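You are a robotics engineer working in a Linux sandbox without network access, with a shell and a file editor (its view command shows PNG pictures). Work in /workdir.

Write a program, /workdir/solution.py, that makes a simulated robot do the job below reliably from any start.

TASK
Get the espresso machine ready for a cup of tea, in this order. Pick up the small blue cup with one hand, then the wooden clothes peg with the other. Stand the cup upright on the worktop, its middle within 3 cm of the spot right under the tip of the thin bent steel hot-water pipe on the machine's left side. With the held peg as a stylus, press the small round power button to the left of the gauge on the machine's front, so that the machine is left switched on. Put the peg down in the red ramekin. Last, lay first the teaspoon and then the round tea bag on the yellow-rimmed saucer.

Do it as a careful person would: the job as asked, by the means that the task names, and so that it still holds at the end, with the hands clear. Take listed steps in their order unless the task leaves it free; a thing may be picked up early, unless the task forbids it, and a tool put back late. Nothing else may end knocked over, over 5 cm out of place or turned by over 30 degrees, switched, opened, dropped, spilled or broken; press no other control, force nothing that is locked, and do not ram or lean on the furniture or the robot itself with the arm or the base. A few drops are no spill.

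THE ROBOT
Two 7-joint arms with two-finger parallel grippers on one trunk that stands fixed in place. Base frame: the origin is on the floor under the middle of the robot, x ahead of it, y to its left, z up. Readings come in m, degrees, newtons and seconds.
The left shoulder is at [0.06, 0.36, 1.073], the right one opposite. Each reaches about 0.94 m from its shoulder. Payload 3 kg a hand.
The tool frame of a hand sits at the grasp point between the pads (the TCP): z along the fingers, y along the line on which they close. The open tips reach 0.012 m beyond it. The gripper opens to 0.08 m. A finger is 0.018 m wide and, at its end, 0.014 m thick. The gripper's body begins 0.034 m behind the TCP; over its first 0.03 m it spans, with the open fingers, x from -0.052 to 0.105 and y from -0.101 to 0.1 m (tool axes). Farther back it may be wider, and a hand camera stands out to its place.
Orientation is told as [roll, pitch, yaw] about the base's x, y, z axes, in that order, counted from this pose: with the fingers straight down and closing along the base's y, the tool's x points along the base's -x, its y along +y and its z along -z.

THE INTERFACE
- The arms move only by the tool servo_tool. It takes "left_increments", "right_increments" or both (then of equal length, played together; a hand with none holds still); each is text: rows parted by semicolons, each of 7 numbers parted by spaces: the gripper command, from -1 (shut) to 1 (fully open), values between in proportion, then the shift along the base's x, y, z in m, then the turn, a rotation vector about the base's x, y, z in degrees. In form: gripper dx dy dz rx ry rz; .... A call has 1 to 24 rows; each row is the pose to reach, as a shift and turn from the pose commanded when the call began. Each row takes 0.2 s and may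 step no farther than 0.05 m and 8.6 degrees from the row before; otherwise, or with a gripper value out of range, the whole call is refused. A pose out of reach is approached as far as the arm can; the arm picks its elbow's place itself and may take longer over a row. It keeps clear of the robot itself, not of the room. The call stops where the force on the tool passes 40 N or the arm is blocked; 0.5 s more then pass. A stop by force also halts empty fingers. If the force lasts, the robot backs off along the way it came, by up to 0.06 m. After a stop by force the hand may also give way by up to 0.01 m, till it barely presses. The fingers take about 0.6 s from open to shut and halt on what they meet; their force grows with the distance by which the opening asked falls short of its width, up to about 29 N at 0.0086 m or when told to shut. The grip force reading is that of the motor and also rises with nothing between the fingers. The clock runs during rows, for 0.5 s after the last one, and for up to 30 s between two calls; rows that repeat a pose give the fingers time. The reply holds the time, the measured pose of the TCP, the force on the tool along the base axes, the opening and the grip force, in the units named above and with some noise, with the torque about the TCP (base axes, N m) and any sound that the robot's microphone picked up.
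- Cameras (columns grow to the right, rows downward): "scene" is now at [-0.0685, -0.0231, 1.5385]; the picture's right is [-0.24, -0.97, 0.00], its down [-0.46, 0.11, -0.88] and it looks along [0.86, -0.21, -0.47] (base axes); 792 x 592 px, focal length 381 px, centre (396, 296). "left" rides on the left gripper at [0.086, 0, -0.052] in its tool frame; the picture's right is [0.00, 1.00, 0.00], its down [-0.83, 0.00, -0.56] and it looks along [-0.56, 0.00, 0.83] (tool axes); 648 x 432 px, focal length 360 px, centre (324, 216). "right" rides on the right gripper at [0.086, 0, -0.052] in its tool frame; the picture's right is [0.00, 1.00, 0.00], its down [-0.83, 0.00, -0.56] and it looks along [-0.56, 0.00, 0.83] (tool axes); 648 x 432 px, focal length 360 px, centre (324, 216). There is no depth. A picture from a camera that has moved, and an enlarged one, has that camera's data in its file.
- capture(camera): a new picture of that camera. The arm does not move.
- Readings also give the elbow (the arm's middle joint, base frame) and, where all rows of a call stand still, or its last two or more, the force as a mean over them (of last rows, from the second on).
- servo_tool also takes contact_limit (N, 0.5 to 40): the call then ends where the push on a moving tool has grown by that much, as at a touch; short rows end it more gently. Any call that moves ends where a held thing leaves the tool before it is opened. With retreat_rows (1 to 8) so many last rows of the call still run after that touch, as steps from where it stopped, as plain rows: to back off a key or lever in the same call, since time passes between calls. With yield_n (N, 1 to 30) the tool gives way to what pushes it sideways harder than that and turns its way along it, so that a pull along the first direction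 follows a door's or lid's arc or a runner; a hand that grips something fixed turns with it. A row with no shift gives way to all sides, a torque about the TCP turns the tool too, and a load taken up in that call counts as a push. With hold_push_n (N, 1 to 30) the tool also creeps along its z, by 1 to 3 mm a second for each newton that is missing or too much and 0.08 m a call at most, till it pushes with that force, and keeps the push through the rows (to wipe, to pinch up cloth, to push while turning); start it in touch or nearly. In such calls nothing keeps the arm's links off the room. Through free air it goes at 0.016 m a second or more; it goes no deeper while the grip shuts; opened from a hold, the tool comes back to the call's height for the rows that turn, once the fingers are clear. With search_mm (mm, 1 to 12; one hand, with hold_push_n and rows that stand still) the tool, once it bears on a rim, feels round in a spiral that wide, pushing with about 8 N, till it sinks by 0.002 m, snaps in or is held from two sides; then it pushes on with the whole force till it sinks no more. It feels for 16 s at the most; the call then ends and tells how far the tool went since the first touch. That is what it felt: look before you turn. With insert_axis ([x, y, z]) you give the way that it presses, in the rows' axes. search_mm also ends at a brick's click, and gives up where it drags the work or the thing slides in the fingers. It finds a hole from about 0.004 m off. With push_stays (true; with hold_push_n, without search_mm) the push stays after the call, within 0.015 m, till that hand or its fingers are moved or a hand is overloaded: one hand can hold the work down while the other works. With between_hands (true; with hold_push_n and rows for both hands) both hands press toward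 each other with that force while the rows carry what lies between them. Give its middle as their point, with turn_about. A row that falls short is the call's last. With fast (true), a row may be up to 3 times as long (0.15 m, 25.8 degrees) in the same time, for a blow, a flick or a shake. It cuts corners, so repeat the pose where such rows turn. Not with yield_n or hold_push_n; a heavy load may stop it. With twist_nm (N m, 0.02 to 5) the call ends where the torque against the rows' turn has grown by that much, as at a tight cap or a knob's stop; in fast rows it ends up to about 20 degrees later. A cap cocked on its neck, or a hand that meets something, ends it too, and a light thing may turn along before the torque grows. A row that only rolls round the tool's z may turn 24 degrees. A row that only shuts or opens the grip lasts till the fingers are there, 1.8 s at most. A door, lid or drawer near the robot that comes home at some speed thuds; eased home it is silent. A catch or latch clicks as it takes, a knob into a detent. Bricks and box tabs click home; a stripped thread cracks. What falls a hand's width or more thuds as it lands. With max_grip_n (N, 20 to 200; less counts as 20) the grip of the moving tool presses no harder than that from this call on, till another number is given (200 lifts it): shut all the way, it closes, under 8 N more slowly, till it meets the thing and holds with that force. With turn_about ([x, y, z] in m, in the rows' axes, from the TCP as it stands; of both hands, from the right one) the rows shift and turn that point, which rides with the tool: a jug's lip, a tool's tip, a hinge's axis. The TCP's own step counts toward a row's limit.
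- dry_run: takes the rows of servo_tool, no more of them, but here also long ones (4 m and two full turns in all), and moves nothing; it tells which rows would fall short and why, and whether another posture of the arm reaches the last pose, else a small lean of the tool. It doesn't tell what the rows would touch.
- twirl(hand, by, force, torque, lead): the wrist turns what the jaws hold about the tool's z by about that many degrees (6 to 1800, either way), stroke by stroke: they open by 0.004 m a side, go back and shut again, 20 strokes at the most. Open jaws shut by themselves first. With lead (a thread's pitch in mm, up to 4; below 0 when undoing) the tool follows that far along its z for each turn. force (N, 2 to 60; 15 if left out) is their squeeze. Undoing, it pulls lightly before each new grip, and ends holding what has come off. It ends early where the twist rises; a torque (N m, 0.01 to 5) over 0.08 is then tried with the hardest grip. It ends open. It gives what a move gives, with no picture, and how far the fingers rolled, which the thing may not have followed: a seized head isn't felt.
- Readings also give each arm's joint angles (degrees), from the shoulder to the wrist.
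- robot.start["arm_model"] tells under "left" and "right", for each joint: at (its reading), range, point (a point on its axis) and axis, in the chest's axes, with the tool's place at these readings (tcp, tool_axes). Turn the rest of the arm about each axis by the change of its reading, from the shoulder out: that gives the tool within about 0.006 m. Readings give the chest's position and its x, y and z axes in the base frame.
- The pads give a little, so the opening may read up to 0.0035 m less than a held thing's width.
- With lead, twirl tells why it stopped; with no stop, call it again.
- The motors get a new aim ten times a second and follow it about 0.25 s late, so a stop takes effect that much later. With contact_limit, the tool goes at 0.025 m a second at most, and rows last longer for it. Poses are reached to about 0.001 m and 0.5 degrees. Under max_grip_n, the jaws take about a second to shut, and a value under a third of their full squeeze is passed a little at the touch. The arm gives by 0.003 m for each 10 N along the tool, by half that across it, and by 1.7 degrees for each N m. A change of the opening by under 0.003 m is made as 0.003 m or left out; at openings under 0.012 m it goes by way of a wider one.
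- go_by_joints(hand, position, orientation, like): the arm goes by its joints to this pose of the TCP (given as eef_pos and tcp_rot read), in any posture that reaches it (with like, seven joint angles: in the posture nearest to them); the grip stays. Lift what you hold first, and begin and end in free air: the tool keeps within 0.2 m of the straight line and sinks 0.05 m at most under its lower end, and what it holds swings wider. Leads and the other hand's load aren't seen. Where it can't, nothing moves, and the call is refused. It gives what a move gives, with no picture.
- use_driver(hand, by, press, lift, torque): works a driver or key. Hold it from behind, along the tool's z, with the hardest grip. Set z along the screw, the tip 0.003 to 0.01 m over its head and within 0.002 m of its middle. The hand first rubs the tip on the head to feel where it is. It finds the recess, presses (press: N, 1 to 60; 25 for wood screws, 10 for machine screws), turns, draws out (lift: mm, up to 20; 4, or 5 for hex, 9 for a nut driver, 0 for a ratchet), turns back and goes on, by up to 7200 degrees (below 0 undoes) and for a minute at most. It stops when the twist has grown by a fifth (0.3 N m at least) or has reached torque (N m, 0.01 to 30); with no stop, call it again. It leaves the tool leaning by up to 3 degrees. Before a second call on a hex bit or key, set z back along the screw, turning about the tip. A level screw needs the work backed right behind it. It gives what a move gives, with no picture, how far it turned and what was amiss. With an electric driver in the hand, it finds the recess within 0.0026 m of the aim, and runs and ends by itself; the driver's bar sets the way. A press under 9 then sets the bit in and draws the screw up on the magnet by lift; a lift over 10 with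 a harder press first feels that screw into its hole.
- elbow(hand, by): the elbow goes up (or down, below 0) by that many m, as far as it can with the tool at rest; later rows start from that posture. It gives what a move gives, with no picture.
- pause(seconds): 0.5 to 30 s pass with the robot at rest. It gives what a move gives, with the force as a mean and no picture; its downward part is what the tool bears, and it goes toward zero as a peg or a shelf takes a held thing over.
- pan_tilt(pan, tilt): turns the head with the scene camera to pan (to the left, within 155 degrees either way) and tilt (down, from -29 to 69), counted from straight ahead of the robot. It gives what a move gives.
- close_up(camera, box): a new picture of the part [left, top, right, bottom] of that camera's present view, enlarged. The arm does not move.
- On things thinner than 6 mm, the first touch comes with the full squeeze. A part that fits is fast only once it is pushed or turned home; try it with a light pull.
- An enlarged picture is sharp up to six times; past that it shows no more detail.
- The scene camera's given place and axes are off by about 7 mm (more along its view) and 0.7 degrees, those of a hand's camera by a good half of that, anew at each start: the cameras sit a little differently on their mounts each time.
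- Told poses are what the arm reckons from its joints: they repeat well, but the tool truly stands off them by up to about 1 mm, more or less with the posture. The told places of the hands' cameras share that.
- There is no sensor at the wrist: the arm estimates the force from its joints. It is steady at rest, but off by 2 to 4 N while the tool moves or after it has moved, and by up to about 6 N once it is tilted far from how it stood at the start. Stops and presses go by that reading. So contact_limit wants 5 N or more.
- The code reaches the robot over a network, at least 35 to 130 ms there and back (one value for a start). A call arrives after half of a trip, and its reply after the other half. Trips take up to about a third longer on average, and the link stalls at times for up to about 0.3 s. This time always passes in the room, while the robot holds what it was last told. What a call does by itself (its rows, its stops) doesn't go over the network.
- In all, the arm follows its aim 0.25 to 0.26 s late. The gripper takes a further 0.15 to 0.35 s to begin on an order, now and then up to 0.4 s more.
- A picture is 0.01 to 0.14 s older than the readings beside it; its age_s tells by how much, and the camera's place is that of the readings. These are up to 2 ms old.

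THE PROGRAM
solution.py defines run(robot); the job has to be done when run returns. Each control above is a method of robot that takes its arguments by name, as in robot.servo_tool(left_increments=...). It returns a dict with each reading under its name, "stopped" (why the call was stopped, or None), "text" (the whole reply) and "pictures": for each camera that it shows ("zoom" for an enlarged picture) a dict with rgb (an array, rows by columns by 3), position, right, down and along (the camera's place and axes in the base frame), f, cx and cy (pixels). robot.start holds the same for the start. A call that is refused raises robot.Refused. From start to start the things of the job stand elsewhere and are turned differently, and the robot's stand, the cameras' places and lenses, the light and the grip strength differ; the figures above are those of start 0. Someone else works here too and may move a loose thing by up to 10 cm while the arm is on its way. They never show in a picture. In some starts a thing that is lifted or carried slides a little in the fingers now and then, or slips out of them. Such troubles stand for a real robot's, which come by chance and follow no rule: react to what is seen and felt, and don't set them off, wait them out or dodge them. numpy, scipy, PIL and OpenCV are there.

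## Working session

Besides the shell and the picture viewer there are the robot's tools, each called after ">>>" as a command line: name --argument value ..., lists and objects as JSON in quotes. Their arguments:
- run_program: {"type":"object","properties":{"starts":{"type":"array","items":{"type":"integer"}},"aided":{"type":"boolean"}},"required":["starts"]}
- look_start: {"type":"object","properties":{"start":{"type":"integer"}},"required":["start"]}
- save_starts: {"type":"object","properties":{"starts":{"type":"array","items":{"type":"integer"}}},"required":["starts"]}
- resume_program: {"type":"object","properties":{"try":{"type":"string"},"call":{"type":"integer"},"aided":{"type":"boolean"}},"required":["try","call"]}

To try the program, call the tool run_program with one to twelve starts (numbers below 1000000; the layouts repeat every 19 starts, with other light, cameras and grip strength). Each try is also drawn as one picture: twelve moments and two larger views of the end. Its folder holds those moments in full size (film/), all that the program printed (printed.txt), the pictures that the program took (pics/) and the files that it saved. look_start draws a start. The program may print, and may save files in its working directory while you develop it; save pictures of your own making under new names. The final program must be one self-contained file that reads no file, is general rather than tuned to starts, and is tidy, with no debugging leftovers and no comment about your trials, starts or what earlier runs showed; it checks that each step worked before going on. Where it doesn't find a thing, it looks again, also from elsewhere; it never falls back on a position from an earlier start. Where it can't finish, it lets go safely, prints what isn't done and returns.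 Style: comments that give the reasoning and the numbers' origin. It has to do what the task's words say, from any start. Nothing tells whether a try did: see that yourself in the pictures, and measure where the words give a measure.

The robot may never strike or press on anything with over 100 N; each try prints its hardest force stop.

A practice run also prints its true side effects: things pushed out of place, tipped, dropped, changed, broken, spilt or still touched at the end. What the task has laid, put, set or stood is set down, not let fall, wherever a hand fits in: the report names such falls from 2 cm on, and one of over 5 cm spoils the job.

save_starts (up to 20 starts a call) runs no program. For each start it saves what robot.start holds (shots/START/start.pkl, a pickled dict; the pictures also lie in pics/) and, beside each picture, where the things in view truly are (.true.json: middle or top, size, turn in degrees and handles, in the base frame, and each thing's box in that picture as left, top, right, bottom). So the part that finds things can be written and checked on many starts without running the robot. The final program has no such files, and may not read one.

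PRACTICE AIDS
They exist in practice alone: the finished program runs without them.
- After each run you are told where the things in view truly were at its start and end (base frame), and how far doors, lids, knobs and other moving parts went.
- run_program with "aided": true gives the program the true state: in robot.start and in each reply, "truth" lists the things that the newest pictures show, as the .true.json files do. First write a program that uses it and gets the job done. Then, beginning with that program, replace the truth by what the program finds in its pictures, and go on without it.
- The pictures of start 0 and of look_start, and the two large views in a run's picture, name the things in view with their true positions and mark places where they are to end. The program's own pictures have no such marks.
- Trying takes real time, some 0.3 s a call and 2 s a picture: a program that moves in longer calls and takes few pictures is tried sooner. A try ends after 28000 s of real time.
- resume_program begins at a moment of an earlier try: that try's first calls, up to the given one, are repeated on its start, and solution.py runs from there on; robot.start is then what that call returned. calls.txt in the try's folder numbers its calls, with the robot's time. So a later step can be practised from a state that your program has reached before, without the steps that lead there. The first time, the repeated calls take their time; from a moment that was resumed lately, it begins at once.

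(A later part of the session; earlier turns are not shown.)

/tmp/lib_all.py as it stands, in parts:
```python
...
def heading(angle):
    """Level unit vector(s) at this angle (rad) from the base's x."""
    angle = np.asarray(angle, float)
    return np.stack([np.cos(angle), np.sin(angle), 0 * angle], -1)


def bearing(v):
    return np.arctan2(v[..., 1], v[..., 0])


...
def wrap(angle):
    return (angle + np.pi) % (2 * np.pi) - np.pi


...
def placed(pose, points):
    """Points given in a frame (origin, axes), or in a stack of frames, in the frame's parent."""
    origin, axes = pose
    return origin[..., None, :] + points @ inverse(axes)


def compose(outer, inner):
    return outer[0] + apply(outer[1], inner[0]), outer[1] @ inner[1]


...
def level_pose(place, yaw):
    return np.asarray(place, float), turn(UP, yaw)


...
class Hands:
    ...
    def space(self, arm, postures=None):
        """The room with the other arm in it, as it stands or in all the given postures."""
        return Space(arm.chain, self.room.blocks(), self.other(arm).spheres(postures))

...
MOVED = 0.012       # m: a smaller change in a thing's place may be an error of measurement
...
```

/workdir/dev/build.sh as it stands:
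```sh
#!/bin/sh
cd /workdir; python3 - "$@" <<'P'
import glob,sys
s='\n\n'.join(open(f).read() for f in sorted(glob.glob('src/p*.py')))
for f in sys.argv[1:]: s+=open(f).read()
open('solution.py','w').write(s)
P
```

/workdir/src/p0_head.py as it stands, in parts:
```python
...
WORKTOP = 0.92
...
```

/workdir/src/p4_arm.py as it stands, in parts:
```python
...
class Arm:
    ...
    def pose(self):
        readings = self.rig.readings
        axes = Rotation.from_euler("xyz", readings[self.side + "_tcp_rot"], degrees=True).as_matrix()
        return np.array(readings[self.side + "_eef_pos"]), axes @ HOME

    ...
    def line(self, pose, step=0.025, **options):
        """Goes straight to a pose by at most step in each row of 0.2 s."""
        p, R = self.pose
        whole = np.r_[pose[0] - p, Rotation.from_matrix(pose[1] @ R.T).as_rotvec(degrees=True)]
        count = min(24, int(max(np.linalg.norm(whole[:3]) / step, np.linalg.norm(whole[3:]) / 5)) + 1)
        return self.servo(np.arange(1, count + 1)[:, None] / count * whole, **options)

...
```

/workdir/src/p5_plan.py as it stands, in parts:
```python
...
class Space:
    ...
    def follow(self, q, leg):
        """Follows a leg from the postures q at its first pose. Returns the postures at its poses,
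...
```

```bash
cd /workdir; cat src/p9_job.py; cat dev/lib.py; cat dev/stub.py
```

```text
# ---------------------------------------------------------------- the job

TRIES = 8


class Job(Eyes):
    """The steps of the task. Each checks its result, and can be begun anew after a setback."""

    def __init__(self, robot):
        super().__init__(robot)
        self.pressed = False

    def take(self, arm, name, *uses):
        """Picks a thing up with a grip that suits the motions which are to follow."""
        if arm.load == name:
            return
        room, motions = self.room, [GRIPS[name], *uses]
        cuts = np.cumsum([len(motion.bounds) for motion in motions])

        def propose(*choice):
            grip = motions[0](room, *choice[:cuts[0]])
            return [grip] + [use(room, grip[0].hold, *choice[first:last]) for use, first, last in zip(uses, cuts, cuts[1:])]
        self.locate(name)
        leg = self.approach(arm, propose, [motion.bounds for motion in motions], f"take the {name}",
                            lambda plan: self.confirm(self.view(arm), name))
        if self.enter(arm, leg.poses) and np.linalg.norm(arm.pose[0] - leg.poses[0][0]) > 0.003:
            self.leave(arm, leg.poses[1:])
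            del room.things[name]
            raise Setback(f"the fingers met something on their way to the {name}")
        arm.grip(0.0)
        arm.load, arm.hold = name, leg.hold
        del room.things[name]
        if not arm.holds():
            arm.load = None
            arm.grip(leg.opening)
            self.leave(arm, leg.poses[1:])
            raise Setback(f"the fingers missed the {name}")
        self.leave(arm, shifted(arm.pose, 0.02 * UP)[1:])

    def bring(self, arm, motion, purpose, look):
        return self.approach(arm, lambda *choice: [motion(self.room, arm.hold, *choice)], [motion.bounds], purpose, look)

    def put(self, arm, motion, look=lambda plan: None, beyond=0.0):
        """Sets the load down: it may go beyond its place by that much to find the ground."""
        name = arm.load
        leg = self.bring(arm, motion, f"put the {name} down", look)
        p, R = leg.poses[0]
        if self.enter(arm, [(p - beyond * UP, R), *leg.poses[1:]]) and np.linalg.norm(arm.pose[0] - p) > 0.015:
            self.leave(arm, leg.poses[1:])
            raise Setback(f"the {name} met something on its way down")
        place, axes = compose(arm.pose, arm.hold)
        self.room.note(name, (place - (place[2] - WORKTOP) * UP * (name == "cup"), axes))
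        arm.load = None
        arm.grip(leg.opening)
        self.leave(arm, leg.poses[1:])

    def watch(self, plan, target, elevations, azimuths, cost=lambda along: 0):
        """Brings the right camera to see the target and, from the side, the peg in the left hand."""
        closing = self.left.pose[1][:, 1]
        self.aim(self.right, target, (0.24, 0.42), elevations, azimuths, postures=plan.postures, cost=lambda camera:
                 cost(camera[:, :, 2]) + 6 * np.maximum(0.6 - np.abs(camera[:, :, 2] @ closing), 0))

    def look_round(self):
        """The machine stands at the back, toward the corner. Two views of it, with the camera
        rolled apart, let the camera's own errors be told from the machine's place."""
        if self.room is None:
            self.see_room()
        room, right = self.room, self.right
        self.park(self.left)
        if room.machine is None:
            aside = self.rng.uniform(-0.1, 0.2) if self.setbacks else 0
            self.aim(right, np.array([room.front + 0.26, room.wall - 0.33 + aside, PANEL_HEIGHT + 0.02]),
                     (0.22, 0.3), (0.15, 0.4), np.array([0.55, 0.9]) - 2 * aside)
            self.see_machine()
        first = Picture(self.panels[0][0], right.mount).axes
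        self.aim(right, room.machine[0], (0.2, 0.3), (0.3, 0.7), bearing(room.machine[1][:, 1]) + np.array([-0.5, 0.5]),
                 lambda camera: camera[:, :, 0] @ first[:, 0] + 3 * camera[:, :, 2] @ first[:, 2])
        self.see_machine()
        self.first_pictures[1].correct(right.mount)
        self.glance(self.first_pictures[1])

    def take_cup(self):
        self.take(self.right, "cup", stand_cup)

    def take_peg(self):
        self.take_cup()
        self.locate("ramekin")
        self.take(self.left, "peg", press_button, stow_peg)

    def place_cup(self):
        if self.right.load or not self.cup_stands():
            self.take_cup()
            self.put(self.right, stand_cup, beyond=0.003)
            if not self.cup_stands():
                raise Setback("the cup is not under the pipe")

    def lamp_is_lit(self, picture):
        glow = lamp_glow(picture, self.room.machine)
        print("   lamp", round(glow, 2))
        if abs(glow) < 0.4:
            raise Setback("the power lamp is not in sight")
        return glow > 0

    def switch_on(self):
        """The button toggles, so after a press the lamp decides whether to press again."""
        left, room = self.left, self.room
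        inward = room.machine[1][:, 1]
        if self.pressed:
            self.aim(self.right, room.machine[0], (0.24, 0.4), (0, 0.8), bearing(inward) + np.array([-0.6, 0.6]))
            if self.lamp_is_lit(self.see_machine()):
                return
            self.pressed = False
        self.locate("ramekin")
        self.take(left, "peg", press_button, stow_peg)

        def look(plan):
            self.watch(plan, placed(room.machine, BUTTON[None])[0] - 0.01 * inward, (-0.1, 0.8),
                       bearing(inward) + np.array([-0.8, 0.8]), lambda along: 6 * np.maximum(0.75 - along @ inward, 0))
            left.hold = peg_hold(self.see_machine(), left.pose, left.hold)
        leg = self.bring(left, press_button, "press the button", look)
        self.leave(left, leg.poses[1:])
        self.pressed = True
        self.press(leg.poses[0], inward)
        self.leave(left, leg.poses[1:])
        picture = self.see_machine()
        left.hold = peg_hold(picture, left.pose, left.hold)
        if not self.lamp_is_lit(picture):
            self.pressed = False
            raise Setback("the machine is still off")

    def press(self, pose, inward):
        """Goes in by 0.002 m at a time, till the button clicks or the push is more than a switch takes."""
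        rest = np.array(self.rig.readings["left_ft_force"])
        for depth in np.arange(-0.008, 0.015, 0.002):
            self.left.line((pose[0] + depth * inward, pose[1]), 0.005, contact_limit=15)
            readings = self.rig.readings
            print("   press", round(depth + 0.004, 3), round((rest - readings["left_ft_force"]) @ inward, 1), readings.get("heard"))
            if "click" in str(readings.get("heard")) or (rest - readings["left_ft_force"]) @ inward > 27:
                break

    def deliver(self, arm, name, motion, look):
        """Takes a thing to its holder, unless it is seen there already."""
        if arm.load != name and name not in self.room.things.keys() - self.room.stowed and self.rests(name):
            return
        self.locate(RESTS[name].holder)
        self.take(arm, name, motion)
        self.put(arm, motion, look)
        self.room.stowed.add(name)
        if arm is self.left:
            self.park(arm)
        if not self.rests(name):
            raise Setback(f"the {name} is not seen in its place")

    def put_peg_away(self):
        left = self.left

        def look(plan):
            self.watch(plan, self.room.things["ramekin"][0] + 0.06 * UP, (0.5, 1.4), ANY_WAY)
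            picture = self.view(self.right)
            left.hold = peg_hold(picture, left.pose, left.hold)
            self.confirm(picture, "ramekin")
        self.deliver(left, "peg", stow_peg, look)

    def lay(self, name, motion):
        def look(plan):
            picture = self.view(self.right)
            self.confirm(picture, "saucer")
        self.deliver(self.right, name, motion, look)

    def let_go(self):
        """Sets down whatever is still held, and takes the hands away."""
        for arm in self.arms:
            if arm.load:
                self.put(arm, set_aside(arm.load), beyond=0.003)
        for arm in self.arms[::-1]:
            self.park(arm)

    def attempt(self, step):
        """Repeats a step till it works. A grip with which it keeps failing is given up for a new one."""
        for self.setbacks in range(TRIES):
            try:
                if self.setbacks == TRIES // 2 and self.room:
                    self.let_go()
                step()
                return True
            except Setback as setback:
                print(f"Setback: {setback}.")
        return False

    def run(self):
        placings = [("put the peg in the ramekin", self.put_peg_away),
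                    ("lay the teaspoon on the saucer", lambda: self.lay("spoon", lay_spoon)),
                    ("lay the tea bag on the saucer", lambda: self.lay("tea bag", lay_bag))]
        standing = ("stand the cup under the pipe", self.place_cup)
        steps = [("find the machine", self.look_round), ("pick up the cup", self.take_cup),
                 ("pick up the peg", self.take_peg), standing, ("switch the machine on", self.switch_on), *placings]
        # Things may have been moved meanwhile. Gone through again, a step only looks, unless it is undone.
        steps += [placings[1], placings[0], standing]
        while steps and self.attempt(steps[0][1]):
            print("DONE", steps[0][0], self.rig.readings["time_s"])
            steps.pop(0)
        undone = list(dict.fromkeys(words for words, _ in steps))
        if self.room and not self.attempt(self.let_go):
            undone.append("take the hands clear")
        print("Not done: " + "; ".join(undone) + "." if undone else "All done.")


def run(robot):
    Job(robot).run()
import sys,pickle,json,glob,time
src=''.join(open(f).read()+'\n\n' for f in sorted(glob.glob('/workdir/src/p*.py')))
open('/tmp/lib_all.py','w').write(src); exec(compile(src,'/tmp/lib_all.py','exec'))
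np.set_printoptions(suppress=True,linewidth=200,precision=4)
def rpose(r,h): return np.array(r[h+'_eef_pos']),Rotation.from_euler('xyz',r[h+'_tcp_rot'],degrees=True).as_matrix()@HOME
def loadpic(path):
    c={k:np.array(v) if isinstance(v,list) else v for k,v in json.load(open(path[:-4]+'.json')).items()}
    c['rgb']=cv2.imread(path)[...,::-1].copy(); return c
def startof(s): return pickle.load(open(f'/workdir/shots/{s}/start.pkl','rb'))
def truth(s):
    T={}
    for c in ['scene','left','right']:
        for t in json.load(open(f'/workdir/shots/{s}/pics/000_{c}.true.json'))['things']: T[t['name']]=t
    return T
def mounts(s):
    d=startof(s); M={}
    for h in ('left','right'):
        p,R=rpose(d,h); c=p+PAD_CORNERS@R.T; px,ql=pad_corners(Picture(d['pictures'][h],np.zeros(6)),c); M[h]=calibrate((d['pictures'][h],c,px))[0]
    return M
def snap(r,n): return pickle.load(open(glob.glob(f'/workdir/runs/{r:03d}_*')[0]+f'/snap{n:02d}.pkl','rb'))
def rect(P,o,eu,ev,w,h,res,grid=0.01,gamma=0.6):
    u,v=np.meshgrid(np.arange(-w,w,res),np.arange(h,-h,-res)); px=P.project(o+u[...,None]*eu+v[...,None]*ev).astype(np.float32)-0.5
    im=cv2.remap(P.rgb[...,::-1].copy(),px[...,0],px[...,1],cv2.INTER_CUBIC); im=(255*np.clip(im/255.,0,1)**gamma).astype(np.uint8)
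    if grid:
      for x in np.arange(-int(w/grid),int(w/grid)+1)*grid:
        for y in np.arange(-int(h/grid),int(h/grid)+1)*grid: cv2.circle(im,(int((x+w)/res),int((h-y)/res)),2 if abs(x)+abs(y)<1e-6 else 1,(0,0,255),-1)
    return im
def sn(run,n): return pickle.load(open(f'/workdir/runs/{run}/snap{int(n):02d}.pkl','rb'))
def offset(s): return np.array(truth(s%19)["hot water spout spot"]["top"])-[0.777,0.066,0.92]
def true_machine(s): return level_pose(np.array([0.8575,-0.05,1.203])+offset(s),np.radians(-38))
NAMES = {"cup": "espresso cup", "peg": "dolly peg", "spoon": "teaspoon", "tea bag": "tea bag", "saucer": "saucer", "ramekin": "ramekin"}
def true_pose(name, t):
    c = np.array(t["centre"]); yaw = np.radians(t.get("yaw", 0))
    if name == "peg": return level_pose(c, yaw + np.pi / 2)
    if name == "cup": c = c - 0.0195 * heading(yaw)
    z = t["foot_top_z"][0] if "foot_top_z" in t else max(WORKTOP, t["top_z"] - 0.011)
    return level_pose([c[0], c[1], z], yaw)
def hidden_of(d,chains,loads=None):
    out=[]
    for h in ('left','right'):
        ex=loaded(d[h+'_opening'],*loads[h]) if loads and loads[h][0] else fingers(d[h+'_opening'])
        c,r=chains[h].outline(np.radians(d[h+'_joint angles'])[None],ex); out.append(np.c_[c[0],r])
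    return np.concatenate(out)
def draw(P,E,pose,slack=0.003,size=256,half=None):
    v=P.votes(E,(pose[0][None],pose[1][None]),slack)[0]; px=P.project(placed(pose,E[:,:3]))
    c=(px.min(0)+px.max(0))/2; h=half or np.ptp(px,axis=0).max()*0.7+5; k=size/2/h
    im=cv2.warpAffine(np.ascontiguousarray(P.rgb[...,::-1]),np.array([[k,0,size/2-k*(c[0]-.5)],[0,k,size/2-k*(c[1]-.5)]]),(size,size),flags=cv2.INTER_CUBIC)
    im=(255*(im/255.)**0.7).astype(np.uint8)
    for p,x in zip(px,v): cv2.circle(im,tuple(np.clip((p-c)*k+size/2,-999,9999).astype(int)),2,(255,0,255) if np.isnan(x) else (0,255,0) if x>0.5 else (0,255,255) if x>0 else (0,0,255),-1)
    return im
def sheet(ims,cols,name='m1.png'):
    ims=list(ims)
    while len(ims)%cols: ims.append(0*ims[0])
    cv2.imwrite('/workdir/dev/'+name,np.vstack([np.hstack(ims[i:i+cols]) for i in range(0,len(ims),cols)]))

# ================= development stub: truth instead of detectors
import pickle, time
NAMES = {"cup": "espresso cup", "peg": "dolly peg", "spoon": "teaspoon", "tea bag": "tea bag", "saucer": "saucer", "ramekin": "ramekin"}
def true_pose(name, t):
    c = np.array(t["centre"]); yaw = np.radians(t.get("yaw", 0))
    if name == "peg": return level_pose(c, yaw + np.pi / 2)
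    if name == "cup": c = c - 0.0195 * heading(yaw)
    z = t["foot_top_z"][0] if "foot_top_z" in t else max(WORKTOP, t["top_z"] - 0.011)
    return level_pose([c[0], c[1], z], yaw)
def truth_of(reply):
    t = reply["truth"]
    if isinstance(t, dict): t = t.get("things", t)
    return {x["name"]: x for x in t}
class Aided(Job):
    count = 0
    def absorb(self, reply):
        T = truth_of(reply); self.T = T
        for name, full in NAMES.items():
            if full in T and name not in (self.left.load, self.right.load):
                new = true_pose(name, T[full]); old = self.room.things.get(name)
                if old is not None and np.linalg.norm((old[0] - new[0])[:2]) > 0.004: print("   moved", Aided.count + 1, name, old[0].round(3), new[0].round(3), T[full].get("tilt"))
                self.room.things[name] = new
    def begin(self):
        T = truth_of(self.rig.readings)
        self.off = off = np.array(T["hot water spout spot"]["top"]) - [0.777, 0.066, 0.92]
        self.room = Room(0.495 + off[0], 0.235 + off[1], -0.318 + off[1])
        self.absorb(self.rig.readings)
    def snap(self, arm, tag, box=None):
        reply = self.rig.call("capture", camera=arm.side) if box is None else self.rig.call("close_up", camera=arm.side, box=box)
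        self.absorb(reply)
        shot = reply["pictures"][arm.side if box is None else "zoom"]
        if SAVE:
            Aided.count += 1
            pickle.dump(dict(tag=tag, side=arm.side, shot=shot, truth=self.T, readings={k: v for k, v in self.rig.readings.items() if k not in ("pictures", "truth")},
                             loads={a.side: (a.load, a.hold) for a in (self.left, self.right)}), open(f"snap{Aided.count:02d}.pkl", "wb"))
            for a in (self.left, self.right):
                t = self.T.get(NAMES.get(a.load))
                if t and a.load != "tea bag":
                    c = placed(compose(a.pose, a.hold), np.array([{"cup": [0.0195, 0, 0.029], "peg": [0, 0, 0], "spoon": [0, 0, 0.007]}[a.load]], float))[0]
                    d = (np.array(t["centre"]) - c) @ a.pose[1]
                    if np.linalg.norm(d) > 0.0025: print("   SLID", Aided.count, tag, a.load, "tool mm", (1000 * d).round(1), t.get("tilt"), "open", a.opening)
        return shot
    def locate(self, name):
        if name not in self.room.things:
            arm = self.right if not self.right.load else self.left
            self.aim(arm, np.r_[self.lost.get(name, np.array([0.65, -0.05]))[:2], WORKTOP], (0.3, 0.45), (0.9, 1.5), ANY_WAY)
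            self.snap(arm, "locate " + name)
            if name not in self.room.things: raise Setback("not found " + name)
    def confirm(self, arm, name): self.snap(arm, "confirm " + name)
    def see_machine(self, arm):
        self.room.machine = level_pose(np.array([0.8575, -0.05, 1.203]) + self.off, np.radians(-38))
        shot = self.snap(arm, "machine")
        u, v = Picture(shot).project(placed(self.room.machine, BUTTON[None])[0]); h = 0.11 * shot["f"] / np.linalg.norm(shot["position"] - self.room.machine[0])
        self.snap(arm, "machine zoom", [int(max(0, u - 1.5 * h)), int(max(0, v - h)), int(min(648, u + 1.5 * h)), int(min(432, v + h))])
    def see_peg(self): self.snap(self.left, "peg own")
    def plan(self, arm, space, propose, bounds, purpose, **o):
        t = time.time(); plan = super().plan(arm, space, propose, bounds, purpose, **o)
        gap = space.follow(plan.postures[:1], plan.leg._replace(poses=[(p[None], R[None]) for p, R in plan.poses]))[1]
        if "view" not in purpose: print("  plan", arm.side, purpose, plan.choice.round(3), "gap %.4f" % gap[0], "q", np.degrees(plan.postures[0]).round(), "%.1fs" % (time.time() - t))
        return plan
    def check(self, stopped=None):
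        if stopped: print("   stopped:", stopped)
        super().check(stopped)
SAVE = True
def run(robot):
    np.set_printoptions(suppress=True, linewidth=200)
    Aided(robot).run()
```

```bash
cd /workdir; cat dev/fake.py; cat dev/sn.py; cat dev/summ.py; cat dev/t22.py; ls runs/008_start2 | head -50; cat runs/008_start2/calls.txt | head -30
```

```text
# kinematic stand-in for the robot
import sys,pickle,json,glob,time
src=''.join(open(f).read()+'\n\n' for f in sorted(glob.glob('/workdir/src/p*.py')))+open('/workdir/dev/stub.py').read()
open('/tmp/all.py','w').write(src); exec(compile(src,'/tmp/all.py','exec')); SAVE=False
class Fake:
    class Refused(Exception): pass
    def __init__(s,n):
        s.start=st=pickle.load(open(f'/workdir/shots/{n}/start.pkl','rb')); T={}
        for c in ['scene','left','right']:
            for t in json.load(open(f'/workdir/shots/{n}/pics/000_{c}.true.json'))['things']: T[t['name']]=t
        st['truth']=list(T.values()); s.ch={h:Chain(st,h) for h in('left','right')}
        s.q={h:np.radians(st[h+'_joint angles']) for h in s.ch}; s.op={h:0.08 for h in s.ch}; s.t=0; s.hops=0
    def reply(s):
        r=dict(stopped=None,text='',time_s=round(s.t,1))
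        for h in s.ch:
            p,R=s.ch[h].pose(s.q[h]); r[h+'_eef_pos']=p; r[h+'_tcp_rot']=Rotation.from_matrix(R@HOME).as_euler('xyz',degrees=True); r[h+'_joint angles']=np.degrees(s.q[h]); r[h+'_opening']=s.op[h]; r[h+'_ft_force']=[0,0,0]; r[h+'_grip_force']=0; r[h+'_moment']=[0,0,0]
        return r
    def go_by_joints(s,hand,position,orientation,like):
        s.t+=0.8+np.abs(np.array(like)-np.degrees(s.q[hand])).max()/38; s.q[hand]=np.radians(like); s.hops+=1; return s.reply()
    def servo_tool(s,**k):
        for h in s.ch:
            if h+'_increments' in k:
                rows=np.array([r.split() for r in k[h+'_increments'].split(';')],float); p,R=s.ch[h].pose(s.q[h]); q=s.q[h][None]
                for r in rows: q,m=s.ch[h].solve((p+r[1:4])[None],(turn(np.radians(r[4:]),1.0)@R)[None],q,5); s.t+=0.2
                if m[0]>0.002: print('   SHORT',m)
                s.q[h]=q[0]; o=(rows[-1,0]+1)*0.04
                s.op[h]=o if o>0.02 else (s.op[h] if s.shut.get(h) else 0.056 if s.op[h]>0.07 else 0.01); s.shut[h]=o<=0.02
        return s.reply()
    shut={}
    def capture(s,camera,box=None):
        p,R=s.ch[camera].pose(s.q[camera]); A=R@CAMERA_AXES
        sh=dict(rgb=np.zeros((432,648,3)),position=p+R@CAMERA_AT,right=A[:,0],down=A[:,1],along=A[:,2],f=360,cx=324,cy=216)
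        return dict(pictures={camera:sh,'zoom':sh},truth=[])
    close_up=capture
if __name__=='__main__':
    for n in sys.argv[1:]:
        t=time.time(); print('=====',n); f=Fake(int(n)); run(f); print('hops',f.hops,'cpu %.0f'%(time.time()-t))
# python3 sn.py RUNDIR cols scale n...
from lib import *
run=sys.argv[1]; cols=int(sys.argv[2]); sc=float(sys.argv[3]); ims=[]
for n in sys.argv[4:]:
    d=pickle.load(open(f'/workdir/runs/{run}/snap{int(n):02d}.pkl','rb'))
    im=np.asarray(d['shot']['rgb'])[...,::-1].copy(); im=(255*(im/255.)**0.7).astype(np.uint8)
    im=cv2.resize(im,(int(648*sc),int(432*sc)),interpolation=cv2.INTER_AREA)
    cv2.putText(im,f"{n} {d['tag']} {d['side']} {d['readings'][d['side']+'_opening']}",(4,14),0,0.45,(0,255,255),1); ims.append(im)
while len(ims)%cols: ims.append(0*ims[0])
cv2.imwrite('m1.png',np.vstack([np.hstack(ims[i:i+cols]) for i in range(0,len(ims),cols)]))
import pickle,json,sys,glob
import numpy as np
for s in sorted(int(p.split('/')[1]) for p in glob.glob('shots/*')):
    d=pickle.load(open(f'shots/{s}/start.pkl','rb'))
    T={}
    for c in ['scene','left','right']:
        for t in json.load(open(f'shots/{s}/pics/000_{c}.true.json'))['things']:
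            T[t['name']]=t
    print(s,'L',d['left_eef_pos'],d['left_tcp_rot'],'R',d['right_eef_pos'],d['right_tcp_rot'],d['head pan, tilt'],d['chest position'],d['pictures']['scene']['f'],d['pictures']['left']['f'])
    for n,t in T.items():
        print('    ',n,t.get('centre',t.get('top')),t.get('size'),t.get('yaw'),t.get('axis',''),t.get('handles',''), t.get('now',''))
# start pictures: the real Eyes on all saved starts
from lib import *
class Rb:
    class Refused(Exception): pass
    def __init__(s,n): s.start=startof(n)
class E2(Eyes):
    def find(self,p,name,*a):
        r=super().find(p,name,*a); self.sc[name]=self.score; return r
for s in map(int,sys.argv[1:]):
    t=time.time(); e=E2(Rb(s)); e.sc={}; e.see_room(); r=e.room; off=offset(s); r.machine=true_machine(s); T=truth(s)
    seen=e.glance(e.first_pictures[1]); line=f"{s:2d} {(1000*(np.array([r.front,r.wall,r.hob])-off[[0,1,1]]-[0.495,0.23,-0.318])).round()} {[len(p[1]) for p in e.pads.values()]}"
    for n in LOOKS:
        tp=true_pose(n,T[NAMES[n]])
        if n not in seen: line+=f' |{n[:3]} {e.sc[n]:.2f} MISSING'; continue
        p=r.things[n]; dy=np.degrees(wrap(bearing(p[1][:,0])-bearing(tp[1][:,0])))
        if n=='peg': dy=(dy+90)%180-90
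        line+=f" |{n[:3]} {e.sc[n]:.2f} {1000*np.linalg.norm((p[0]-tp[0])[:2]):.0f}"+(f" {dy:.0f}" if n in('peg','spoon','cup') else '')
    print(line,'%.1fs'%(time.time()-t),flush=True)
calls.txt
film
film.png
pics
printed.txt
snap01.pkl
snap02.pkl
snap03.pkl
snap04.pkl
snap05.pkl
snap06.pkl
snap07.pkl
snap08.pkl
snap09.pkl
snap10.pkl
snap11.pkl
snap12.pkl
snap13.pkl
snap14.pkl
snap15.pkl
snap16.pkl
snap17.pkl
snap18.pkl
snap19.pkl
snap20.pkl
snap21.pkl
snap22.pkl
snap23.pkl
snap24.pkl
snap25.pkl
snap26.pkl
snap27.pkl
snap28.pkl
snap29.pkl
snap30.pkl
snap31.pkl
snap32.pkl
snap33.pkl
snap34.pkl
solution.py
1 1.4 s go_by_joints
2 3.4 s go_by_joints
3 6.2 s go_by_joints
4 6.3 s capture
5 6.5 s close_up
6 10.1 s go_by_joints
7 12.1 s go_by_joints
8 12.2 s capture
9 13.1 s servo_tool
10 16.9 s servo_tool
11 17.0 s capture
12 18.9 s servo_tool
13 19.9 s servo_tool
14 20.0 s capture
15 24.0 s go_by_joints
16 26.9 s go_by_joints
17 29.8 s go_by_joints
18 32.8 s go_by_joints
19 34.6 s go_by_joints
20 36.4 s go_by_joints
21 37.9 s go_by_joints
22 39.9 s servo_tool
23 40.0 s capture
24 41.0 s servo_tool
25 43.9 s servo_tool
26 45.5 s servo_tool
27 45.6 s capture
28 47.5 s servo_tool
29 48.5 s servo_tool
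30 48.6 s capture
```

```bash
cd /workdir; cat > dev/stub.py <<'E'

# ================= development stub: logs the detectors against the truth
import pickle, time
NAMES = {"cup": "espresso cup", "peg": "dolly peg", "spoon": "teaspoon", "tea bag": "tea bag", "saucer": "saucer", "ramekin": "ramekin"}
def true_pose(name, t):
    c = np.array(t["centre"]); yaw = np.radians(t.get("yaw", 0))
    if name == "peg": return level_pose(c, yaw + np.pi / 2)
    if name == "cup": c = c - 0.0195 * heading(yaw)
    z = t["foot_top_z"][0] if "foot_top_z" in t else max(WORKTOP, t["top_z"] - 0.011)
    return level_pose([c[0], c[1], z], yaw)
def truth_of(reply):
    t = reply.get("truth", [])
    if isinstance(t, dict): t = t.get("things", t)
    return {x["name"]: x for x in t}
class Logged(Job):
    count = 0; T = {}; off = None; calls = 0
    def __init__(self, robot):
        self.T = self.T0 = truth_of(robot.start); self.was = {n: np.array(t["centre"]) for n, t in self.T.items() if "centre" in t}
        if "hot water spout spot" in self.T: self.off = np.array(self.T["hot water spout spot"]["top"]) - [0.777, 0.066, 0.92]
        super().__init__(robot)
        call = self.rig.call
        def counted(control, **a):
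            self.calls += 1; r = call(control, **a)
            if r.get("heard"): print("   heard", self.calls, r["heard"])
            if r.get("stopped"): print("   stopped", self.calls, str(r["stopped"])[:150])
            return r
        self.rig.call = counted
    def picture(self, camera, mount, shot=None):
        if shot is None:
            reply = self.rig.call("capture", camera=camera); shot = reply["pictures"][camera]; self.T = truth_of(reply)
        p = super().picture(camera, mount, shot)
        self.count += 1; p.n = self.count
        import inspect; tag = [f.function for f in inspect.stack(0)[1:5] if f.function not in ("view", "<lambda>")][:2]
        print(f" snap {self.count} call {self.calls} t {self.rig.readings['time_s']} {camera} {tag}")
        if SAVE:
            pickle.dump(dict(tag=tag[0], side=camera, shot=shot, truth=self.T, mount=mount, hidden=p.hidden, room=self.room and dict(self.room.__dict__),
                             readings={k: v for k, v in self.rig.readings.items() if k not in ("pictures", "truth")},
                             loads={a.side: (a.load, a.hold) for a in (self.left, self.right)}), open(f"snap{self.count:02d}.pkl", "wb"))
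        for name, full in NAMES.items():
            t = self.T.get(full)
            if not t: continue
            arm = [a for a in self.arms if a.load == name]
            if arm: self.was.pop(full, None)
            if arm and name != "tea bag":
                a = arm[0]
                c = placed(compose(a.pose, a.hold), np.array([{"cup": [0.0195, 0, 0.029], "peg": [0, 0, 0], "spoon": [0, 0, 0.007]}[name]], float))[0]
                d = (np.array(t["centre"]) - c) @ a.pose[1]
                if np.linalg.norm(d) > 0.004: print("   TRUE hold off", name, "tool mm", (1000 * d).round(1), t.get("tilt"), "open", a.opening)
            elif not arm:
                if full in self.was and np.linalg.norm(self.was[full] - t["centre"]) > 0.004: print("   TRUE moved", name, self.was[full], t["centre"], t.get("tilt"))
                self.was[full] = np.array(t["centre"])
        return p
    def find(self, picture, name, reach, flattest):
        r = super().find(picture, name, reach, flattest); t = self.T.get(NAMES[name])
        s = f"{name[:3]}{'*' if reach > MOVED else ''} {self.score:.2f}"
        if r is None: s += " -"
        elif t:
            tp = true_pose(name, t); dy = np.degrees(wrap(bearing(r[1][:, 0]) - bearing(tp[1][:, 0])))
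            if name == "peg": dy = (dy + 90) % 180 - 90
            e = 1000 * np.linalg.norm((r[0] - tp[0])[:2])
            s += f" {e:.0f}mm" + (f" {dy:.0f}d" if name in ("peg", "spoon") else "") + (" WRONG" if e > 12 else "")
        elif self.T: s += " NOT-IN-TRUTH"
        if self.score: self.line.append(s)
        return r
    def glance(self, picture, *wanted):
        self.line = []; t = time.process_time(); r = super().glance(picture, *wanted)
        print("   glance", wanted, " | ".join(self.line), "%.1fs" % (time.process_time() - t)); return r
    def see_machine(self):
        p = super().see_machine()
        if self.off is not None: print("   machine err", (1000 * (self.room.machine[0] - self.off - [0.8575, -0.05, 1.203])).round(1), round(np.degrees(bearing(self.room.machine[1][:, 0])) + 38, 1))
        return p
    def plan(self, arm, space, propose, bounds, purpose, **o):
        t = time.process_time(); plan = super().plan(arm, space, propose, bounds, purpose, **o)
        gap = space.follow(plan.postures[:1], plan.leg._replace(poses=[(p[None], R[None]) for p, R in plan.poses]))[1]
        if "view" not in purpose: print("  plan", arm.side, purpose, plan.choice.round(3), "gap %.4f" % gap[0], "q", np.degrees(plan.postures[0]).round(), "%.1fs" % (time.process_time() - t))
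        return plan
    def take(self, arm, name, *uses):
        had = arm.load; super().take(arm, name, *uses)
        if not had: print("  took", name, arm.opening)
SAVE = True
def run(robot):
    np.set_printoptions(suppress=True, linewidth=200)
    Logged(robot).run()
    print("cpu", round(time.process_time()))
E
dev/build.sh dev/stub.py; python3 -c "import solution"
```

```text
(no output)
```

>>> run_program --starts '[1]' --aided true

```text
start 1: the program ran to its end; ended at 207 s after 97 calls; force stops 0; side effects: none; picture: runs/009_start1/film.png
truly, at the start (base frame, m): espresso cup middle [0.699, -0.11, 0.949], turned 0.0 degrees; dolly peg middle [0.6, 0.149, 0.926], turned 0.0 degrees; hot water spout spot top [0.777, 0.066, 0.92], turned 0.0 degrees; espresso power button middle [0.824, -0.02, 1.203], slid to -0.0 (shut 0.0, open 0.003); ramekin middle [0.57, 0.02, 0.943], turned 0.0 degrees; teaspoon middle [0.72, -0.24, 0.927], turned 0.0 degrees; saucer middle [0.59, -0.23, 0.929], turned 0.0 degrees; tea bag middle [0.56, -0.12, 0.925]
truly, at the end (base frame, m): espresso cup middle [0.782, 0.069, 0.949], turned 7.0 degrees; dolly peg middle [0.735, -0.092, 0.926], turned -92.0 degrees; hot water spout spot top [0.777, 0.066, 0.92], turned 0.0 degrees; ramekin middle [0.57, 0.02, 0.943], turned 0.0 degrees; teaspoon middle [0.72, -0.24, 0.927], turned 0.0 degrees; saucer middle [0.59, -0.23, 0.929], turned 0.0 degrees; tea bag middle [0.56, -0.12, 0.925]; fridge door middle [0.511, 0.574, 1.486], turned to 0.0 degrees (shut 0.0, open 100.0)
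truly, parts that move: espresso power button slides from 0 (shut) to 3 (open) mm: -0 at the start, -0 to 2.9 on the way, -0 at the end; fridge door turns from 0 (shut) to 100 (open) degrees: 0 at the start, 0 to 0 on the way, 0 at the end; brew button slides from 0 (shut) to 3 (open) mm: -0 at the start, -0 to -0 on the way, -0 at the end; hot water dial turns from 0 (shut) to 90 (open) degrees: 0 at the start, 0 to 0 on the way, 0 at the end; group head clamp slides from 0 (shut) to 9 (open) mm: 0 at the start, 0 to 0 on the way, 0 at the end; kettle lid turns from 0 (shut) to 82 (open) degrees: -0 at the start, -0 to -0 on the way, -0 at the end; kettle switch turns from 0 (shut) to 14 (open) degrees: 0 at the start, 0 to 0 on the way, 0 at the end; cutlery top drawer slides from 0 (shut) to 420 (open) mm: 0 at the start, 0 to 0 on the way, 0 at the end
e 70.7
  plan left press the button [-0.009 -0.012 -1.019] gap 0.0358 q [ 42.  30. -13.  80.  34.  18.  58.] 0.4s
 snap 8 call 48 t 92.7 right ['see_machine', 'see_machine']
   panel 0.92
   machine err [-0.4  1.5  0. ] 0.2
   peg hold 0.35 [ 0.      0.0042 -0.0044]
   press -0.004 -0.2 None
   press -0.002 -0.6 None
   press 0.0 2.0 None
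   heard 53 click
   press 0.002 3.5 click
 snap 9 call 55 t 99.3 right ['see_machine', 'see_machine']
   panel 0.93
   machine err [-0.3  1.6  0. ] 0.4
   peg hold 0.09 [-0.0014  0.0025  0.0556]
   lamp 1.0
DONE switch the machine on 99.3
  plan left put the peg down [0.978 0.6   0.013] gap 0.0080 q [ 46.  23. -21. 104.  45.  72.  60.] 0.6s
Setback: the right arm finds no way to get a view.
  plan left put the peg down [1.002 0.6   0.024] gap 0.0080 q [ 46.  23. -21. 104.  45.  72.  61.] 0.6s
Setback: the right arm finds no way to get a view.
  plan left put the peg down [ 0.797  0.6   -0.031] gap 0.0080 q [ 46.  24. -21. 102.  43.  76.  52.] 0.6s
Setback: the right arm finds no way to get a view.
  plan left put the peg down [ 0.662  0.602 -0.077] gap 0.0080 q [ 45.  24. -20. 101.  41.  77.  46.] 0.5s
Setback: the right arm finds no way to get a view.
  plan left put the peg down [ 0.649  0.426 -0.046] gap 0.0387 q [ 43.  50. -12.  63.   8.  71.  29.] 0.6s
  plan left take the peg [ 0.715  0.027  0.11  -0.002 -0.005  0.093  0.147  0.617 -0.01 ] gap 0.0307 q [33. 42.  4. 78. -7. 55. 37.] 1.2s
 snap 10 call 76 t 156.1 left ['approach', 'take']
   glance ('peg',) sau 0.28 - | sau* 0.28 - | ram* 0.26 - | cup 0.95 2mm | spo 0.93 2mm -4d | peg 0.91 3mm -1d | tea* 0.25 - 0.3s
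  took peg 0.0131
  plan left put the peg down [-0.335  0.6    0.067] gap 0.0080 q [28. 28.  6. 91.  1. 90. 14.] 0.5s
Setback: the right arm finds no way to get a view.
  plan left put the peg down [-0.383  0.6    0.035] gap 0.0080 q [27. 27.  8. 91.  1. 90. 12.] 0.5s
Setback: the right arm finds no way to get a view.
  plan left put the peg down [-0.48   0.6   -0.077] gap 0.0080 q [26. 27.  7. 92.  4. 89.  6.] 0.5s
Setback: the right arm finds no way to get a view.
  plan left put the peg down [-0.443  0.6   -0.045] gap 0.0080 q [23. 27. 11. 92.  2. 89.  9.] 0.5s
Setback: the right arm finds no way to get a view.
  plan left put the peg down [ 0.794  0.384 -0.035] gap 0.0405 q [ 30.  50.   9.  63. -12.  62.  39.] 0.6s
Not done: put the peg in the ramekin; lay the teaspoon on the saucer; lay the tea bag on the saucer; stand the cup under the pipe.
cpu 53
```

```bash
cd /workdir; head -60 runs/009_start1/printed.txt
```

```text
 snap 1 call 0 t 0.0 left ['__init__', '__init__']
 snap 2 call 0 t 0.0 right ['__init__', '__init__']
 snap 3 call 3 t 5.6 right ['see_machine', 'see_machine']
   panel 0.89
   machine err [1.  1.2 0. ] -0.5
 snap 4 call 6 t 11.7 right ['see_machine', 'see_machine']
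   panel 0.94
   machine err [-0.5  1.4  0. ] -0.5
   glance () sau* 0.99 0mm | ram* 0.87 1mm | cup* 0.85 1mm | spo* 0.87 5mm 0d | peg* 0.92 3mm -1d | tea* 1.00 1mm 1.9s
DONE find the machine 11.7
  plan right take the cup [-0.012  0.501  0.049 -0.884  0.566  0.11   0.004  0.733] gap 0.0132 q [ -23.   27.   51.  122. -134.   44.  -48.] 1.4s
 snap 5 call 9 t 20.6 right ['approach', 'take']
   glance ('cup',) ram* 0.22 - | cup 0.92 2mm | spo 1.00 2mm -1d | peg* 0.22 - | tea* 0.17 - 0.3s
  took cup 0.058
DONE pick up the cup 28.9
  plan left take the peg [ 0.571  0.022 -0.016  0.049 -0.016  0.113  0.098 -0.084 -1.036  3.142  0.678 -0.161] gap 0.0133 q [ 47.  20. -26. 115.  13.  50. 102.] 1.5s
  plan right make room [ 0.738 -0.14   0.962 -0.102  0.022  0.044] gap 0.0413 q [ -21.   27.   44.  112. -121.   38.  -58.] 0.3s
 snap 6 call 22 t 42.9 left ['approach', 'take']
   glance ('peg',) peg 0.89 2mm -1d 0.1s
  took peg 0.0131
DONE pick up the peg 51.3
  plan right put the cup down [0.114 0.006 0.425] gap 0.0127 q [  14.   44.   24.   86. -120.   35.  -62.] 0.7s
  plan left make room [ 0.742  0.082  1.198 -2.391  0.175  0.136] gap 0.0374 q [ 40.  23. -23.  73.   4.  72. -29.] 0.5s
 snap 7 call 38 t 70.7 right ['cup_stands', 'place_cup']
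   glance ('cup',) cup 0.94 2mm 0.2s
DONE stand the cup under the pipe 70.7
  plan left press the button [-0.009 -0.012 -1.019] gap 0.0358 q [ 42.  30. -13.  80.  34.  18.  58.] 0.4s
 snap 8 call 48 t 92.7 right ['see_machine', 'see_machine']
   panel 0.92
   machine err [-0.4  1.5  0. ] 0.2
   peg hold 0.35 [ 0.      0.0042 -0.0044]
   press -0.004 -0.2 None
   press -0.002 -0.6 None
   press 0.0 2.0 None
   heard 53 click
   press 0.002 3.5 click
 snap 9 call 55 t 99.3 right ['see_machine', 'see_machine']
   panel 0.93
   machine err [-0.3  1.6  0. ] 0.4
   peg hold 0.09 [-0.0014  0.0025  0.0556]
   lamp 1.0
DONE switch the machine on 99.3
  plan left put the peg down [0.978 0.6   0.013] gap 0.0080 q [ 46.  23. -21. 104.  45.  72.  60.] 0.6s
Setback: the right arm finds no way to get a view.
  plan left put the peg down [1.002 0.6   0.024] gap 0.0080 q [ 46.  23. -21. 104.  45.  72.  61.] 0.6s
Setback: the right arm finds no way to get a view.
  plan left put the peg down [ 0.797  0.6   -0.031] gap 0.0080 q [ 46.  24. -21. 102.  43.  76.  52.] 0.6s
Setback: the right arm finds no way to get a view.
  plan left put the peg down [ 0.662  0.602 -0.077] gap 0.0080 q [ 45.  24. -20. 101.  41.  77.  46.] 0.5s
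Setback: the right arm finds no way to get a view.
  plan left put the peg down [ 0.649  0.426 -0.046] gap 0.0387 q [ 43.  50. -12.  63.   8.  71.  29.] 0.6s
  plan left take the peg [ 0.715  0.027  0.11  -0.002 -0.005  0.093  0.147  0.617 -0.01 ] gap 0.0307 q [33. 42.  4. 78. -7. 55. 37.] 1.2s
 snap 10 call 76 t 156.1 left ['approach', 'take']
   glance ('peg',) sau 0.28 - | sau* 0.28 - | ram* 0.26 - | cup 0.95 2mm | spo 0.93 2mm -4d | peg 0.91 3mm -1d | tea* 0.25 - 0.3s
  took peg 0.0131
  plan left put the peg down [-0.335  0.6    0.067] gap 0.0080 q [28. 28.  6. 91.  1. 90. 14.] 0.5s
Setback: the right arm finds no way to get a view.
  plan left put the peg down [-0.383  0.6    0.035] gap 0.0080 q [27. 27.  8. 91.  1. 90. 12.] 0.5s
Setback: the right arm finds no way to get a view.
  plan left put the peg down [-0.48   0.6   -0.077] gap 0.0080 q [26. 27.  7. 92.  4. 89.  6.] 0.5s
```

View /workdir/runs/009_start1/film.png

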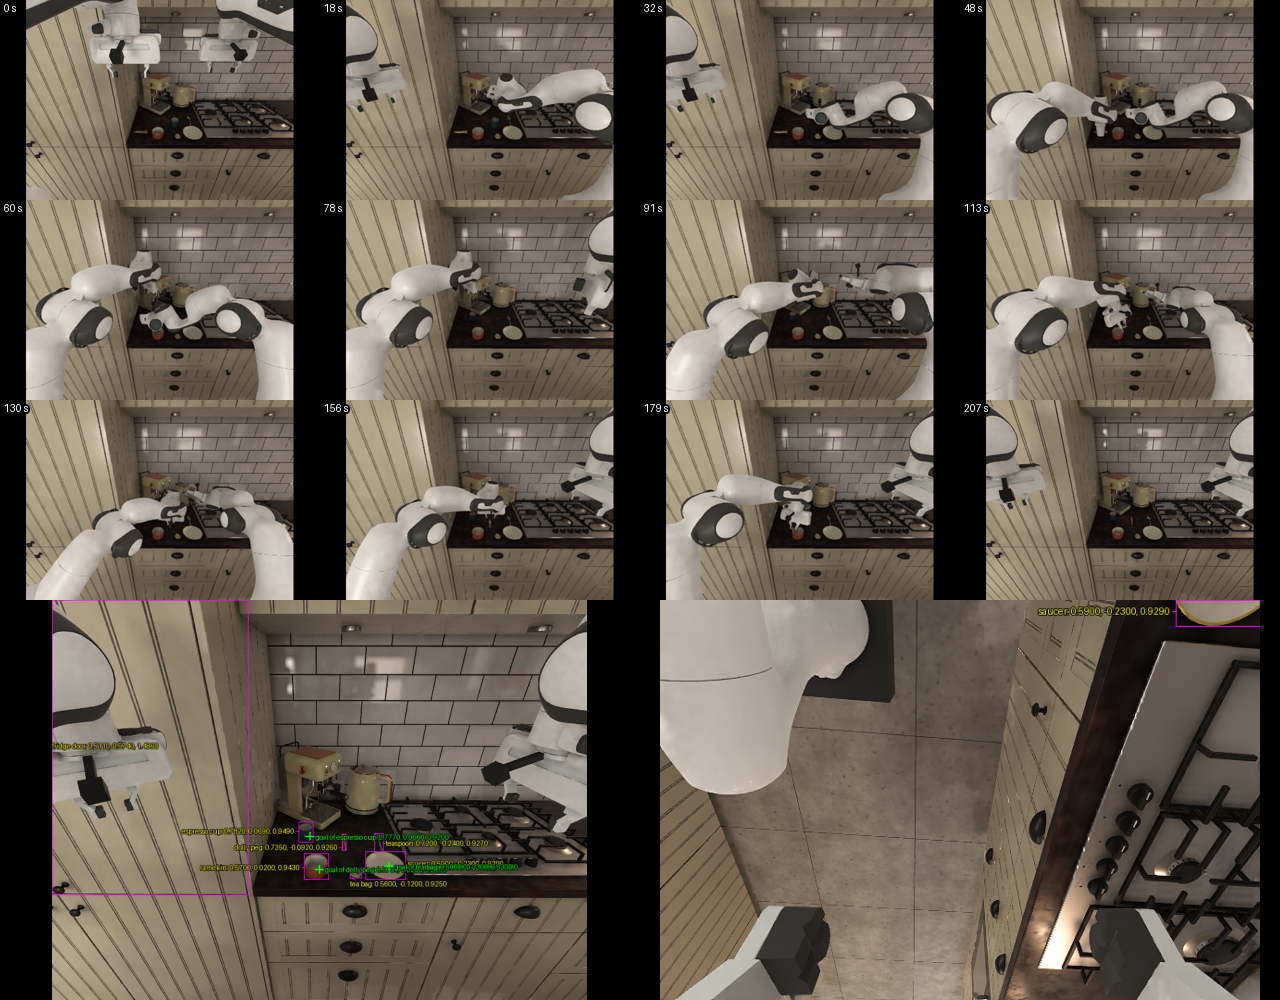

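```bash
cd /workdir/dev; python3 sn.py 009_start1 2 1 3 4 5 6 7 8 9 10
```

```text
(no output)
```

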